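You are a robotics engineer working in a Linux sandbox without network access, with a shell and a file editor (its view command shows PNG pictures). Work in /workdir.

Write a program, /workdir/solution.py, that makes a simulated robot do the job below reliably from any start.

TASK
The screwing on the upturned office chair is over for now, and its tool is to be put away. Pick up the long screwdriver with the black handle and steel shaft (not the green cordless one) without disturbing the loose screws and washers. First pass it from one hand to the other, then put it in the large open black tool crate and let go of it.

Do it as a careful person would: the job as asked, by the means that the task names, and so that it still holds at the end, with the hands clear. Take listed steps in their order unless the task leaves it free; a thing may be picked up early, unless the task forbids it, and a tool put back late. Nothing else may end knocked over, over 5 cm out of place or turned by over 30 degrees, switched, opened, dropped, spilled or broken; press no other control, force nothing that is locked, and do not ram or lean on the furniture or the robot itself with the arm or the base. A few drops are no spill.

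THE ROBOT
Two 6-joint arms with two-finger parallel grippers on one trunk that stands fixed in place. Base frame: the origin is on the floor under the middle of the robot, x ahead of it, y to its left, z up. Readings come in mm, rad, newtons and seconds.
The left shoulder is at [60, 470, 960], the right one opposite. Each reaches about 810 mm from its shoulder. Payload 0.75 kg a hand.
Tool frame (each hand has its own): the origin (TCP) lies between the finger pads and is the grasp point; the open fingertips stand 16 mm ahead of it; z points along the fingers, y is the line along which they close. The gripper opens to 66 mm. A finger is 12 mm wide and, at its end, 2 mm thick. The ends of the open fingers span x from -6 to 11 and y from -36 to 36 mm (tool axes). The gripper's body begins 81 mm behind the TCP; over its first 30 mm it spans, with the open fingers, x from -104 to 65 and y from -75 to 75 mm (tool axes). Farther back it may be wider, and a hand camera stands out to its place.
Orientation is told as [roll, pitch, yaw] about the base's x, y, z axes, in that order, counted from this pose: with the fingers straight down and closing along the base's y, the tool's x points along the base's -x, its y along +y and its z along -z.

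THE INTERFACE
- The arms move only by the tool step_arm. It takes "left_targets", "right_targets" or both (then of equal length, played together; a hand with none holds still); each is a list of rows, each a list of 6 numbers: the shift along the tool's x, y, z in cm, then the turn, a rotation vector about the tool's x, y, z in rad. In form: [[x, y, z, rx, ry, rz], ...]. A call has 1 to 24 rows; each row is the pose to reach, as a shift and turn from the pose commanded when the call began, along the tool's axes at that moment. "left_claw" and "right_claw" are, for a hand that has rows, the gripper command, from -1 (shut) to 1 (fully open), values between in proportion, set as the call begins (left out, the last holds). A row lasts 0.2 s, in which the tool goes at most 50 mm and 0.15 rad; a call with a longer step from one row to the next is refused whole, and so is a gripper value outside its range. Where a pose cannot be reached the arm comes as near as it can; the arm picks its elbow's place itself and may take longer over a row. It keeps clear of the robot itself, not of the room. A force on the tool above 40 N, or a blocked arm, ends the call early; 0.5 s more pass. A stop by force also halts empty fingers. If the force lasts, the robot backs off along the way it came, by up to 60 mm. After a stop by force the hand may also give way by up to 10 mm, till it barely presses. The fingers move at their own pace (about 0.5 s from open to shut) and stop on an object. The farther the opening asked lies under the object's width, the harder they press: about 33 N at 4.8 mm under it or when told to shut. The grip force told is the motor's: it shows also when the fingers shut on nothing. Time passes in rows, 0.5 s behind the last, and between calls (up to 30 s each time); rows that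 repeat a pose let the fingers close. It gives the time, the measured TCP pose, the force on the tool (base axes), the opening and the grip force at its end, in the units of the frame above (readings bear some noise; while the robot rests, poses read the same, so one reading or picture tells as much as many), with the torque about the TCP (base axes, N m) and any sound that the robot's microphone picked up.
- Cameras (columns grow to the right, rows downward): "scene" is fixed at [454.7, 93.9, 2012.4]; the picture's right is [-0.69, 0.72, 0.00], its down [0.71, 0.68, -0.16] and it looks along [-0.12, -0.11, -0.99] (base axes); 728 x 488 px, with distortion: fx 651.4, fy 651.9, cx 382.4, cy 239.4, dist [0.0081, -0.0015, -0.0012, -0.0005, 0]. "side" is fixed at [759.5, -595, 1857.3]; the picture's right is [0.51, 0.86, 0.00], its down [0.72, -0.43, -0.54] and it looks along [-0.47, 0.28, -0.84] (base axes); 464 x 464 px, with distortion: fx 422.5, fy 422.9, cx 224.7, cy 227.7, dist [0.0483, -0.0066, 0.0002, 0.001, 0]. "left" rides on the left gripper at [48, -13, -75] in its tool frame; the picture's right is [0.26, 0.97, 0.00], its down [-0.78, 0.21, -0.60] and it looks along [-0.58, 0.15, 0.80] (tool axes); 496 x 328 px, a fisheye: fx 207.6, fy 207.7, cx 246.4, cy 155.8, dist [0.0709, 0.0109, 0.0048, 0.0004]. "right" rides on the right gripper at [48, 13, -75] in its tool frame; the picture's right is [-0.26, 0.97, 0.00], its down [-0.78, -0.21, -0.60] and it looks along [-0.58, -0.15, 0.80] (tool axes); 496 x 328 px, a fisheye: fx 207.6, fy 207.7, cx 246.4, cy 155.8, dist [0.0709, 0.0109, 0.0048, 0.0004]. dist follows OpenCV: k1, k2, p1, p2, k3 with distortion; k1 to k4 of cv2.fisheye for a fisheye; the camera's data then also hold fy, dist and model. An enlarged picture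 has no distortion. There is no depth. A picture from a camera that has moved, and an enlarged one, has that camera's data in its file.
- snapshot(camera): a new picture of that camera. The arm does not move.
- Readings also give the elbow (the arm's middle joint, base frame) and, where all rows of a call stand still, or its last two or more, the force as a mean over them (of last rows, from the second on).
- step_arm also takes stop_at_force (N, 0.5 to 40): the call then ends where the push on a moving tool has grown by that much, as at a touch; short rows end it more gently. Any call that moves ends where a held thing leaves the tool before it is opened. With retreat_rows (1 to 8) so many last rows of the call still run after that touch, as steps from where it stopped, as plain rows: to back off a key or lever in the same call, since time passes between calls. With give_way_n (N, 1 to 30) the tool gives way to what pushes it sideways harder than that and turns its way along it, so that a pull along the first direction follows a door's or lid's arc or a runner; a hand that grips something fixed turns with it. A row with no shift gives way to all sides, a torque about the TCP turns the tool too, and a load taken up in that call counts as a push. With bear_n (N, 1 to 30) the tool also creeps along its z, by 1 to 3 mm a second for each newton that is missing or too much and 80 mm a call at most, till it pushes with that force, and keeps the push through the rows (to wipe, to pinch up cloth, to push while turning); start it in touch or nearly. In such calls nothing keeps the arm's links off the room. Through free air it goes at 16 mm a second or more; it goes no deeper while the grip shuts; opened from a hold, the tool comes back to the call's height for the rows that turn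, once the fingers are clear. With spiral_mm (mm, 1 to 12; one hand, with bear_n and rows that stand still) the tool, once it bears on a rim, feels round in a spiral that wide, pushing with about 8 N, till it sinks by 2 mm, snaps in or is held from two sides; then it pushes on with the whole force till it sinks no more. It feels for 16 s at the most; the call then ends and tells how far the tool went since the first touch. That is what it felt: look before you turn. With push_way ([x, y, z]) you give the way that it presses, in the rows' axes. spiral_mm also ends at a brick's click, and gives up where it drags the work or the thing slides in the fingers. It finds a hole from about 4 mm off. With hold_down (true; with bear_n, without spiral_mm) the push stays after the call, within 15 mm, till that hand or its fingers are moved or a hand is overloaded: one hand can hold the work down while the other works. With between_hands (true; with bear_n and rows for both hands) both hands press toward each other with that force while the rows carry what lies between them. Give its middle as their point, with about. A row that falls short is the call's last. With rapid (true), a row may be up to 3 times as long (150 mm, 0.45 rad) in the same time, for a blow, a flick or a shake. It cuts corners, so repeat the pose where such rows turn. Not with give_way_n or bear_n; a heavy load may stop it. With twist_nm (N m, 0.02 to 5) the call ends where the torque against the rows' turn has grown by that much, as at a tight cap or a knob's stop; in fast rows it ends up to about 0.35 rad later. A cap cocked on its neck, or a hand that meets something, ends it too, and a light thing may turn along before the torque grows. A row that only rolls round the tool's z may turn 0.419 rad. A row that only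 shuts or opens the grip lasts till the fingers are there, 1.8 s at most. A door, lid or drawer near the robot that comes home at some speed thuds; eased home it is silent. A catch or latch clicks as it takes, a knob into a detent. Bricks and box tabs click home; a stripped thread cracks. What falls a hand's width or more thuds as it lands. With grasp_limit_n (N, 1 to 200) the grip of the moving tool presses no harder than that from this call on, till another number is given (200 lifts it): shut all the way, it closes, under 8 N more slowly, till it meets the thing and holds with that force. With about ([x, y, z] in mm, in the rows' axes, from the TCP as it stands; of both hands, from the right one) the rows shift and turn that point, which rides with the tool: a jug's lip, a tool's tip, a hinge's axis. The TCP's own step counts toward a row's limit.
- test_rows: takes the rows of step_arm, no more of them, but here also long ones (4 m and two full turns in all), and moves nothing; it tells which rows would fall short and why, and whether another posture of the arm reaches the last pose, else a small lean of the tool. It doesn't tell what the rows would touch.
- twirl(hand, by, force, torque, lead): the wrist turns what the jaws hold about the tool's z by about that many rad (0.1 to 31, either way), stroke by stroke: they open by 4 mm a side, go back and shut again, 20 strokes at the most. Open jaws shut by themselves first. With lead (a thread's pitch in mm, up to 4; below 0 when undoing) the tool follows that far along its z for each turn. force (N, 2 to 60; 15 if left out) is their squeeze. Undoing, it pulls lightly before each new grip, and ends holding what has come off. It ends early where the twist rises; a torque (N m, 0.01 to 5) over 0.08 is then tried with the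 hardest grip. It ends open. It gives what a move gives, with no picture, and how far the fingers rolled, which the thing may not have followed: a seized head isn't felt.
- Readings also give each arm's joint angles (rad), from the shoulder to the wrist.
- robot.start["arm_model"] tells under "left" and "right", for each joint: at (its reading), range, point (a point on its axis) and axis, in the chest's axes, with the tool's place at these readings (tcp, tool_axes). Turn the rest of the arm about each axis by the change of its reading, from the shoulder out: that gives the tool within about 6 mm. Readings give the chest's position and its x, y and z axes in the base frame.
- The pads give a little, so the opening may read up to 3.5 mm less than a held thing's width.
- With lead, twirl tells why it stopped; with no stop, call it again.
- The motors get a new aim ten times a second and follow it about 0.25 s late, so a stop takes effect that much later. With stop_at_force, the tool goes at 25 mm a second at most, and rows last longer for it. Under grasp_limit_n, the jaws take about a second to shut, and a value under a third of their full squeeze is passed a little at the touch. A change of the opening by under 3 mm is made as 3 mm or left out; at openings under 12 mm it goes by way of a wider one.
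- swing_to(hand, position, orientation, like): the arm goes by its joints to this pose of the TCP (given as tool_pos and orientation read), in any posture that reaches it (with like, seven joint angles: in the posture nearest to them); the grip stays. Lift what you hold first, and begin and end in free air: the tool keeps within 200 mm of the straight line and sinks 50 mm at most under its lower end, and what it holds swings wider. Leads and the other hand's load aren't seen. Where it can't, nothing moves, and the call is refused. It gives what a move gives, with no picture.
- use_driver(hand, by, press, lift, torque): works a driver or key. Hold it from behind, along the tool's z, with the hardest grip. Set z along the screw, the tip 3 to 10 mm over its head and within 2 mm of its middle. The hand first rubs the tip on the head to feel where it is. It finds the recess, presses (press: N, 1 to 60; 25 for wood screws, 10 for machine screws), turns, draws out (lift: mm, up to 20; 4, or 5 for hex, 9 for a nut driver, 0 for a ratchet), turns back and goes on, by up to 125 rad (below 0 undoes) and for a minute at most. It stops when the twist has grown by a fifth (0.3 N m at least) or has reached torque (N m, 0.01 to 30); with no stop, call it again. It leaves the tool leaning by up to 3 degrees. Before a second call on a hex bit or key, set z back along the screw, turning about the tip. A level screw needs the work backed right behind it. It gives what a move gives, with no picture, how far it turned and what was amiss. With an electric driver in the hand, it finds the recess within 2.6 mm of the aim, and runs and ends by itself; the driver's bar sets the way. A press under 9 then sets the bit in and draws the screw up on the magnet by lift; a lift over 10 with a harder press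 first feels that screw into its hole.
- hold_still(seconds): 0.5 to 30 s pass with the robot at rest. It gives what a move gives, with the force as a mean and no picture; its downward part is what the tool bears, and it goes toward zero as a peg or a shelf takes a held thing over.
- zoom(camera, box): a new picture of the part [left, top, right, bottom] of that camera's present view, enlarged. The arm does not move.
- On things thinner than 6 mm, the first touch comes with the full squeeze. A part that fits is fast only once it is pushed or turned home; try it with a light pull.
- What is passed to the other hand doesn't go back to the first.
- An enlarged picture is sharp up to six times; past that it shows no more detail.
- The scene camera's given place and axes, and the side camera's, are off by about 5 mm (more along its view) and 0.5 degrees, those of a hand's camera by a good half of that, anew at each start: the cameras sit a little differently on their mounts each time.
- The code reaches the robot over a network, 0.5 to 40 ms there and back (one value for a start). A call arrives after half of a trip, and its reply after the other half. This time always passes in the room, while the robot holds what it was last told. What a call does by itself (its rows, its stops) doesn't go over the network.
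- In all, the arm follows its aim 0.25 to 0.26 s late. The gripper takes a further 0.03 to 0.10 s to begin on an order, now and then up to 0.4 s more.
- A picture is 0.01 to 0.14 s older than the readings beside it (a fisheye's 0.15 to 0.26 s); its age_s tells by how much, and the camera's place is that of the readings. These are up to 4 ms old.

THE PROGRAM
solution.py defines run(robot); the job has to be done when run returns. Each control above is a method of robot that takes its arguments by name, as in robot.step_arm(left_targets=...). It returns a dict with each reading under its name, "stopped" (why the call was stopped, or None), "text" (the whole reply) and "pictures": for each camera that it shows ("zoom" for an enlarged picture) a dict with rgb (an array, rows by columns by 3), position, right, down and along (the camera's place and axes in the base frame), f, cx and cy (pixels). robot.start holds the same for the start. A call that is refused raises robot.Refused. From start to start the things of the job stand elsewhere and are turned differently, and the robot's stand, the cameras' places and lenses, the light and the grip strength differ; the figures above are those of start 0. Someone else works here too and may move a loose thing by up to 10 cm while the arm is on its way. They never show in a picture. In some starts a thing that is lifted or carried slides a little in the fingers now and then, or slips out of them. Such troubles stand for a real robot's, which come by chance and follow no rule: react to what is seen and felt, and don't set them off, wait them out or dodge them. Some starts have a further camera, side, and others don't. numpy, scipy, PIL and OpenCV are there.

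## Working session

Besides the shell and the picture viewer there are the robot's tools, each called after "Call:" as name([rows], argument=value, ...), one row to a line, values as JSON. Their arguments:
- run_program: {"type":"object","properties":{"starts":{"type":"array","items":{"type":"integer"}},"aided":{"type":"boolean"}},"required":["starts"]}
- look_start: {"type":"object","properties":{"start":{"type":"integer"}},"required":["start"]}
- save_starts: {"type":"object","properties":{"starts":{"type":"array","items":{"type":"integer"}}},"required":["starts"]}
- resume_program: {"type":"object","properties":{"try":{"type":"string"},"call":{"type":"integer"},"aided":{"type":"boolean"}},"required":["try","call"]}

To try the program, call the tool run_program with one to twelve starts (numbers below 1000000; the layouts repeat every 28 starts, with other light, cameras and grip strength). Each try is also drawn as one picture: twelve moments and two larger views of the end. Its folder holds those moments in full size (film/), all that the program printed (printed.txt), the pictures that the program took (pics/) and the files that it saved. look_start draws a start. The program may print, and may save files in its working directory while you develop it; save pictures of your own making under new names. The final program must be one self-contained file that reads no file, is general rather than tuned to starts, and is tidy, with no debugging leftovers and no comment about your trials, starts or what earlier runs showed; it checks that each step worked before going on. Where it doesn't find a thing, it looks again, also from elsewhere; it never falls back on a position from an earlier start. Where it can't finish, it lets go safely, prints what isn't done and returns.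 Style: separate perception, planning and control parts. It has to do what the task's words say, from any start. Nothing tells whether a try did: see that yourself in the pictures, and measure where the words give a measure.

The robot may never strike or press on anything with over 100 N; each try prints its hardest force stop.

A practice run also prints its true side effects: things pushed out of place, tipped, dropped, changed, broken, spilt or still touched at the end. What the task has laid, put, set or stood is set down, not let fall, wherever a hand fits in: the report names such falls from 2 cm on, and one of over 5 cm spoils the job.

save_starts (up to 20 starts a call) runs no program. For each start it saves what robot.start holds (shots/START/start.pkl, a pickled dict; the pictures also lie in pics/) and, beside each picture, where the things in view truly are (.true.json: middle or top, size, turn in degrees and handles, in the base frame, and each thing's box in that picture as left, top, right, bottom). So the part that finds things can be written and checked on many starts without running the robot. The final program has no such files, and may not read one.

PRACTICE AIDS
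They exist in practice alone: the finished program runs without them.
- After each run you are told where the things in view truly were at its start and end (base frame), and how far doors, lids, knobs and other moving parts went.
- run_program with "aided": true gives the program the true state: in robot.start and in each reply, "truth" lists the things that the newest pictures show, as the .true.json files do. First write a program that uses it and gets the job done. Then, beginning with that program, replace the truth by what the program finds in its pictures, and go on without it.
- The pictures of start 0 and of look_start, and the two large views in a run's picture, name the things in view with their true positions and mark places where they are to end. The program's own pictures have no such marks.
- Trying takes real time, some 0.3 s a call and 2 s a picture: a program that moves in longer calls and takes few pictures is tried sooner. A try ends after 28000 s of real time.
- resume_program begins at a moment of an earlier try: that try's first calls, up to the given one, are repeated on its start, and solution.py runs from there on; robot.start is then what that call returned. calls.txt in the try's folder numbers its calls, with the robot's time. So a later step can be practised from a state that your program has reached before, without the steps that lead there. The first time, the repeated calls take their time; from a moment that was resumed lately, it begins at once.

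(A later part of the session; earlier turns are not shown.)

Call:
run_program(starts=[3030,3031,3032,3033], aided=false)

```text
start 3030: the program ran to its end; ended at 141 s after 67 calls; force stops 0; side effects: none; picture: runs/025_start3030/film.png
truly, at the start (base frame, mm): black screwdriver middle [643.0, -270.0, 838.0], turned -147.0 degrees; open tool crate middle [325.0, 138.0, 800.0], turned -81.0 degrees; castor middle [597.0, 46.0, 1269.0], turned -90.0 degrees; wheels of the front left castor middle [597.0, 44.0, 1282.0], turned to -0.0 degrees (shut 0.0, open 360.0)
truly, at the end (base frame, mm): black screwdriver middle [324.0, 149.0, 769.0], turned 12.0 degrees; open tool crate middle [325.0, 138.0, 800.0], turned -81.0 degrees; cross-head screw middle [513.0, 500.0, 758.0], turned -82.0 degrees; cross-head screw middle [523.0, 475.0, 758.0], turned 174.0 degrees; cross-head screw middle [518.0, 524.0, 758.0], turned -126.0 degrees; cross-head screw middle [513.0, 542.0, 758.0], turned -114.0 degrees; scrap of clear wrapping film middle [566.0, -325.0, 830.0], its own corners [[546.0, -288.0, 825.0], [536.0, -356.0, 825.0], [585.0, -359.0, 825.0], [594.0, -300.0, 825.0]], 87% lying open; red screw tray middle [530.0, 510.0, 762.0], turned -90.0 degrees; cross-head screw middle [542.0, 519.0, 758.0], turned 140.0 degrees; cross-head screw middle [551.0, 477.0, 758.0], turned -54.0 degrees; cross-head screw middle [615.0, -365.0, 815.0], turned -90.0 degrees; castor middle [546.0, -315.0, 1268.0], turned -90.0 degrees; wheels of the front right castor middle [546.0, -317.0, 1282.0], turned to -0.0 degrees (shut 0.0, open 360.0); washer middle [542.0, 628.0, 755.0], turned -90.0 degrees; blue washer tray middle [530.0, 670.0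, 762.0], turned -90.0 degrees; driver bit middle [640.0, 513.0, 770.0], turned to 0.0 degrees (shut 0.0, open 360.0)
truly, parts that move: wheels of the front left castor turns from 0 (shut) to 360 (open) degrees: -0 at the start, -0 to -0 on the way, 0 at the end; wheels of the front right castor turns from 0 (shut) to 360 (open) degrees: -0 at the start, -0 to -0 on the way, -0 at the end; left bench drawer slides from 0 (shut) to 330 (open) mm: 0 at the start, 0 to 0 on the way, 0 at the end; tilt tension knob turns from 0 (shut) to 1080 (open) degrees: 360 at the start, 360 to 360 on the way, 360 at the end; tilt housing turns from 0 (shut) to 14 (open) degrees: -0 at the start, -0 to -0 on the way, -0 at the end; front left plate thread slides from 0 (shut) to 0 (open) mm: -0 at the start, -0 to -0 on the way, -0 at the end; right bench drawer slides from 0 (shut) to 330 (open) mm: 0 at the start, 0 to 0 on the way, 0 at the end; driver bit turns from 0 (shut) to 360 (open) degrees: 0 at the start, 0 to 0 on the way, 0 at the end
Done: the screwdriver was passed to the other hand and lies in the crate.

start 3031: the program ran to its end; ended at 136 s after 65 calls; force stops 0; side effects: none; picture: runs/025_start3031/film.png
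truly, at the start (base frame, mm): black screwdriver middle [693.0, -320.0, 838.0], turned -147.0 degrees; open tool crate middle [388.0, 89.0, 800.0], turned -77.0 degrees; castor middle [647.0, -4.0, 1269.0], turned -90.0 degrees; wheels of the front left castor middle [647.0, -6.0, 1282.0], turned to -0.0 degrees (shut 0.0, open 360.0); right bench drawer middle [435.0, -71.0, 623.0], slid to 0.0 (shut 0.0, open 330.0)
truly, at the end (base frame, mm): black screwdriver middle [386.0, 81.0, 769.0], turned 17.0 degrees; open tool crate middle [388.0, 89.0, 800.0], turned -77.0 degrees; cross-head screw middle [563.0, 450.0, 758.0], turned -82.0 degrees; cross-head screw middle [563.0, 492.0, 758.0], turned -114.0 degrees; cross-head screw middle [568.0, 474.0, 758.0], turned -126.0 degrees; cross-head screw middle [573.0, 425.0, 758.0], turned 174.0 degrees; scrap of clear wrapping film middle [616.0, -375.0, 830.0], its own corners [[596.0, -338.0, 825.0], [586.0, -406.0, 825.0], [635.0, -409.0, 825.0], [644.0, -350.0, 825.0]], 87% lying open; red screw tray middle [580.0, 460.0, 762.0], turned -90.0 degrees; front right castor socket middle [596.0, -349.0, 1230.0], turned to 0.0 degrees (shut 0.0, open 360.0); cross-head screw middle [592.0, 469.0, 758.0], turned 140.0 degrees; washer middle [568.0, 580.0, 755.0], turned -90.0 degrees; cross-head screw middle [601.0, 427.0, 758.0], turned -54.0 degrees; washer middle [563.0, 606.0, 755.0], turned -90.0 degrees; washer middle [558.0, 627.0, 755.0], turned -90.0 degrees; castor middle [596.0, -365.0, 1268.0], turned -90.0 degrees; wheels of the front right castor middle [596.0, -367.0, 1282.0], turned to -0.0 degrees (shut 0.0, open 360.0)
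truly, parts that move: wheels of the front left castor turns from 0 (shut) to 360 (open) degrees: -0 at the start, -0 to -0 on the way, -0 at the end; right bench drawer slides from 0 (shut) to 330 (open) mm: 0 at the start, 0 to 0 on the way, 0 at the end; wheels of the front right castor turns from 0 (shut) to 360 (open) degrees: -0 at the start, -0 to -0 on the way, -0 at the end; left bench drawer slides from 0 (shut) to 330 (open) mm: 0 at the start, 0 to 0 on the way, 0 at the end; front right castor socket turns from 0 (shut) to 360 (open) degrees: 0 at the start, 0 to 0 on the way, 0 at the end; front right plate thread slides from 0 (shut) to 0 (open) mm: -0 at the start, -0 to -0 on the way, -0 at the end; tilt tension knob turns from 0 (shut) to 1080 (open) degrees: 360 at the start, 360 to 360 on the way, 360 at the end; tilt housing turns from 0 (shut) to 14 (open) degrees: -0 at the start, -0 to -0 on the way, -0 at the end
Done: the screwdriver was passed to the other hand and lies in the crate.

start 3032: the program ran to its end; ended at 136 s after 64 calls; force stops 0; side effects: none; picture: runs/025_start3032/film.png
truly, at the start (base frame, mm): black screwdriver middle [593.0, -320.0, 838.0], turned -147.0 degrees; open tool crate middle [346.0, 60.0, 800.0], turned 92.0 degrees; castor middle [496.0, -365.0, 1269.0], turned -90.0 degrees; wheels of the front right castor middle [496.0, -367.0, 1282.0], turned to -0.0 degrees (shut 0.0, open 360.0); castor middle [547.0, -4.0, 1269.0], turned -90.0 degrees; wheels of the front left castor middle [547.0, -6.0, 1282.0], turned to -0.0 degrees (shut 0.0, open 360.0); scrap of clear wrapping film middle [516.0, -375.0, 830.0], its own corners [[496.0, -338.0, 825.0], [486.0, -407.0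, 825.0], [535.0, -409.0, 825.0], [544.0, -351.0, 825.0]], 87% lying open; cross-head screw middle [604.0, -181.0, 829.0], turned -62.0 degrees; long cross-head screw middle [606.0, -158.0, 829.0], turned -37.0 degrees; cross-head screw middle [615.0, -187.0, 829.0], turned -78.0 degrees; washer middle [619.0, -199.0, 826.0], turned -90.0 degrees; tilt tension knob middle [690.0, -197.0, 911.0], turned to 360.0 degrees (shut 0.0, open 1080.0); gas lift sleeve middle [770.0, -203.0, 1136.0], turned to -0.0 degrees (shut 0.0, open 360.0); sliding end of the gas lift middle [770.0, -203.0, 1186.0], slid to 0.9 (shut 0.0, open 85.0); gas lift middle [770.0, -203.0, 992.0], turned -90.0 degrees; five-star base middle [786.0, -217.0, 1209.0], turned -90.0 degrees
truly, at the end (base frame, mm): black screwdriver middle [341.0, 48.0, 767.0], turned 4.0 degrees; open tool crate middle [346.0, 60.0, 800.0], turned 92.0 degrees; scrap of clear wrapping film middle [516.0, -375.0, 830.0], its own corners [[496.0, -338.0, 825.0], [486.0, -407.0, 825.0], [535.0, -409.0, 825.0], [544.0, -351.0, 825.0]], 87% lying open; cross-head screw middle [463.0, 450.0, 758.0], turned -82.0 degrees; cross-head screw middle [463.0, 492.0, 758.0], turned -114.0 degrees; cross-head screw middle [468.0, 474.0, 758.0], turned -126.0 degrees; cross-head screw middle [474.0, 424.0, 758.0], turned 174.0 degrees; front right castor socket middle [496.0, -349.0, 1230.0], turned to 0.0 degrees (shut 0.0, open 360.0); red screw tray middle [480.0, 460.0, 762.0], turned -90.0 degrees; cross-head screw middle [492.0, 468.0, 758.0], turned 140.0 degrees; cross-head screw middle [501.0, 427.0, 758.0], turned -54.0 degrees; washer middle [468.0, 579.0, 755.0], turned -90.0 degrees; castor middle [496.0, -365.0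, 1268.0], turned -90.0 degrees; washer middle [463.0, 606.0, 755.0], turned -90.0 degrees; wheels of the front right castor middle [496.0, -367.0, 1282.0], turned to -0.0 degrees (shut 0.0, open 360.0); washer middle [492.0, 578.0, 755.0], turned -90.0 degrees
truly, parts that move: wheels of the front right castor turns from 0 (shut) to 360 (open) degrees: -0 at the start, -0 to -0 on the way, -0 at the end; wheels of the front left castor turns from 0 (shut) to 360 (open) degrees: -0 at the start, -0 to -0 on the way, -0 at the end; tilt tension knob turns from 0 (shut) to 1080 (open) degrees: 360 at the start, 360 to 360 on the way, 360 at the end; gas lift sleeve turns from 0 (shut) to 360 (open) degrees: -0 at the start, -0 to -0 on the way, -0 at the end; sliding end of the gas lift slides from 0 (shut) to 85 (open) mm: 0.9 at the start, 0.9 to 0.9 on the way, 0.9 at the end; front right castor socket turns from 0 (shut) to 360 (open) degrees: -0 at the start, -0 to -0 on the way, 0 at the end; front right plate thread slides from 0 (shut) to 0 (open) mm: -0 at the start, -0 to -0 on the way, -0 at the end; tilt housing turns from 0 (shut) to 14 (open) degrees: -0 at the start, -0 to -0 on the way, -0 at the end
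Done: the screwdriver was passed to the other hand and lies in the crate.

start 3033: the program ran to its end; ended at 137 s after 65 calls; force stops 0; side effects: none; picture: runs/025_start3033/film.png
truly, at the start (base frame, mm): black screwdriver middle [693.0, -270.0, 838.0], turned -147.0 degrees; open tool crate middle [372.0, 256.0, 800.0], turned 96.0 degrees; castor middle [647.0, 46.0, 1269.0], turned -90.0 degrees; wheels of the front left castor middle [647.0, 44.0, 1282.0], turned to -0.0 degrees (shut 0.0, open 360.0)
truly, at the end (base frame, mm): black screwdriver middle [373.0, 267.0, 767.0], turned 11.0 degrees; open tool crate middle [372.0, 256.0, 800.0], turned 95.0 degrees; cross-head screw middle [563.0, 500.0, 758.0], turned -82.0 degrees; cross-head screw middle [573.0, 475.0, 758.0], turned 174.0 degrees; cross-head screw middle [568.0, 524.0, 758.0], turned -126.0 degrees; cross-head screw middle [563.0, 542.0, 758.0], turned -114.0 degrees; scrap of clear wrapping film middle [616.0, -325.0, 830.0], its own corners [[596.0, -288.0, 825.0], [586.0, -356.0, 825.0], [635.0, -359.0, 825.0], [644.0, -300.0, 825.0]], 87% lying open; red screw tray middle [580.0, 510.0, 762.0], turned -90.0 degrees; cross-head screw middle [592.0, 519.0, 758.0], turned 140.0 degrees; cross-head screw middle [601.0, 477.0, 758.0], turned -54.0 degrees; washer middle [568.0, 630.0, 755.0], turned -90.0 degrees; castor middle [596.0, -315.0, 1268.0], turned -90.0 degrees; wheels of the front right castor middle [596.0, -317.0, 1282.0], turned to -0.0 degrees (shut 0.0, open 360.0); washer middle [563.0, 656.0, 755.0], turned -90.0 degrees
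truly, parts that move: wheels of the front left castor turns from 0 (shut) to 360 (open) degrees: -0 at the start, -0 to -0 on the way, -0 at the end; wheels of the front right castor turns from 0 (shut) to 360 (open) degrees: -0 at the start, -0 to -0 on the way, -0 at the end; front right plate thread slides from 0 (shut) to 0 (open) mm: -0 at the start, -0 to -0 on the way, -0 at the end; tilt tension knob turns from 0 (shut) to 1080 (open) degrees: 360 at the start, 360 to 360 on the way, 360 at the end; tilt housing turns from 0 (shut) to 14 (open) degrees: -0 at the start, -0 to -0 on the way, -0 at the end; height lever turns from 0 (shut) to 25 (open) degrees: -0 at the start, -0 to -0 on the way, -0 at the end; front left plate thread slides from 0 (shut) to 0 (open) mm: -0 at the start, -0 to -0 on the way, -0 at the end; right bench drawer slides from 0 (shut) to 330 (open) mm: 0 at the start, 0 to 0 on the way, 0 at the end
Done: the screwdriver was passed to the other hand and lies in the crate.
```

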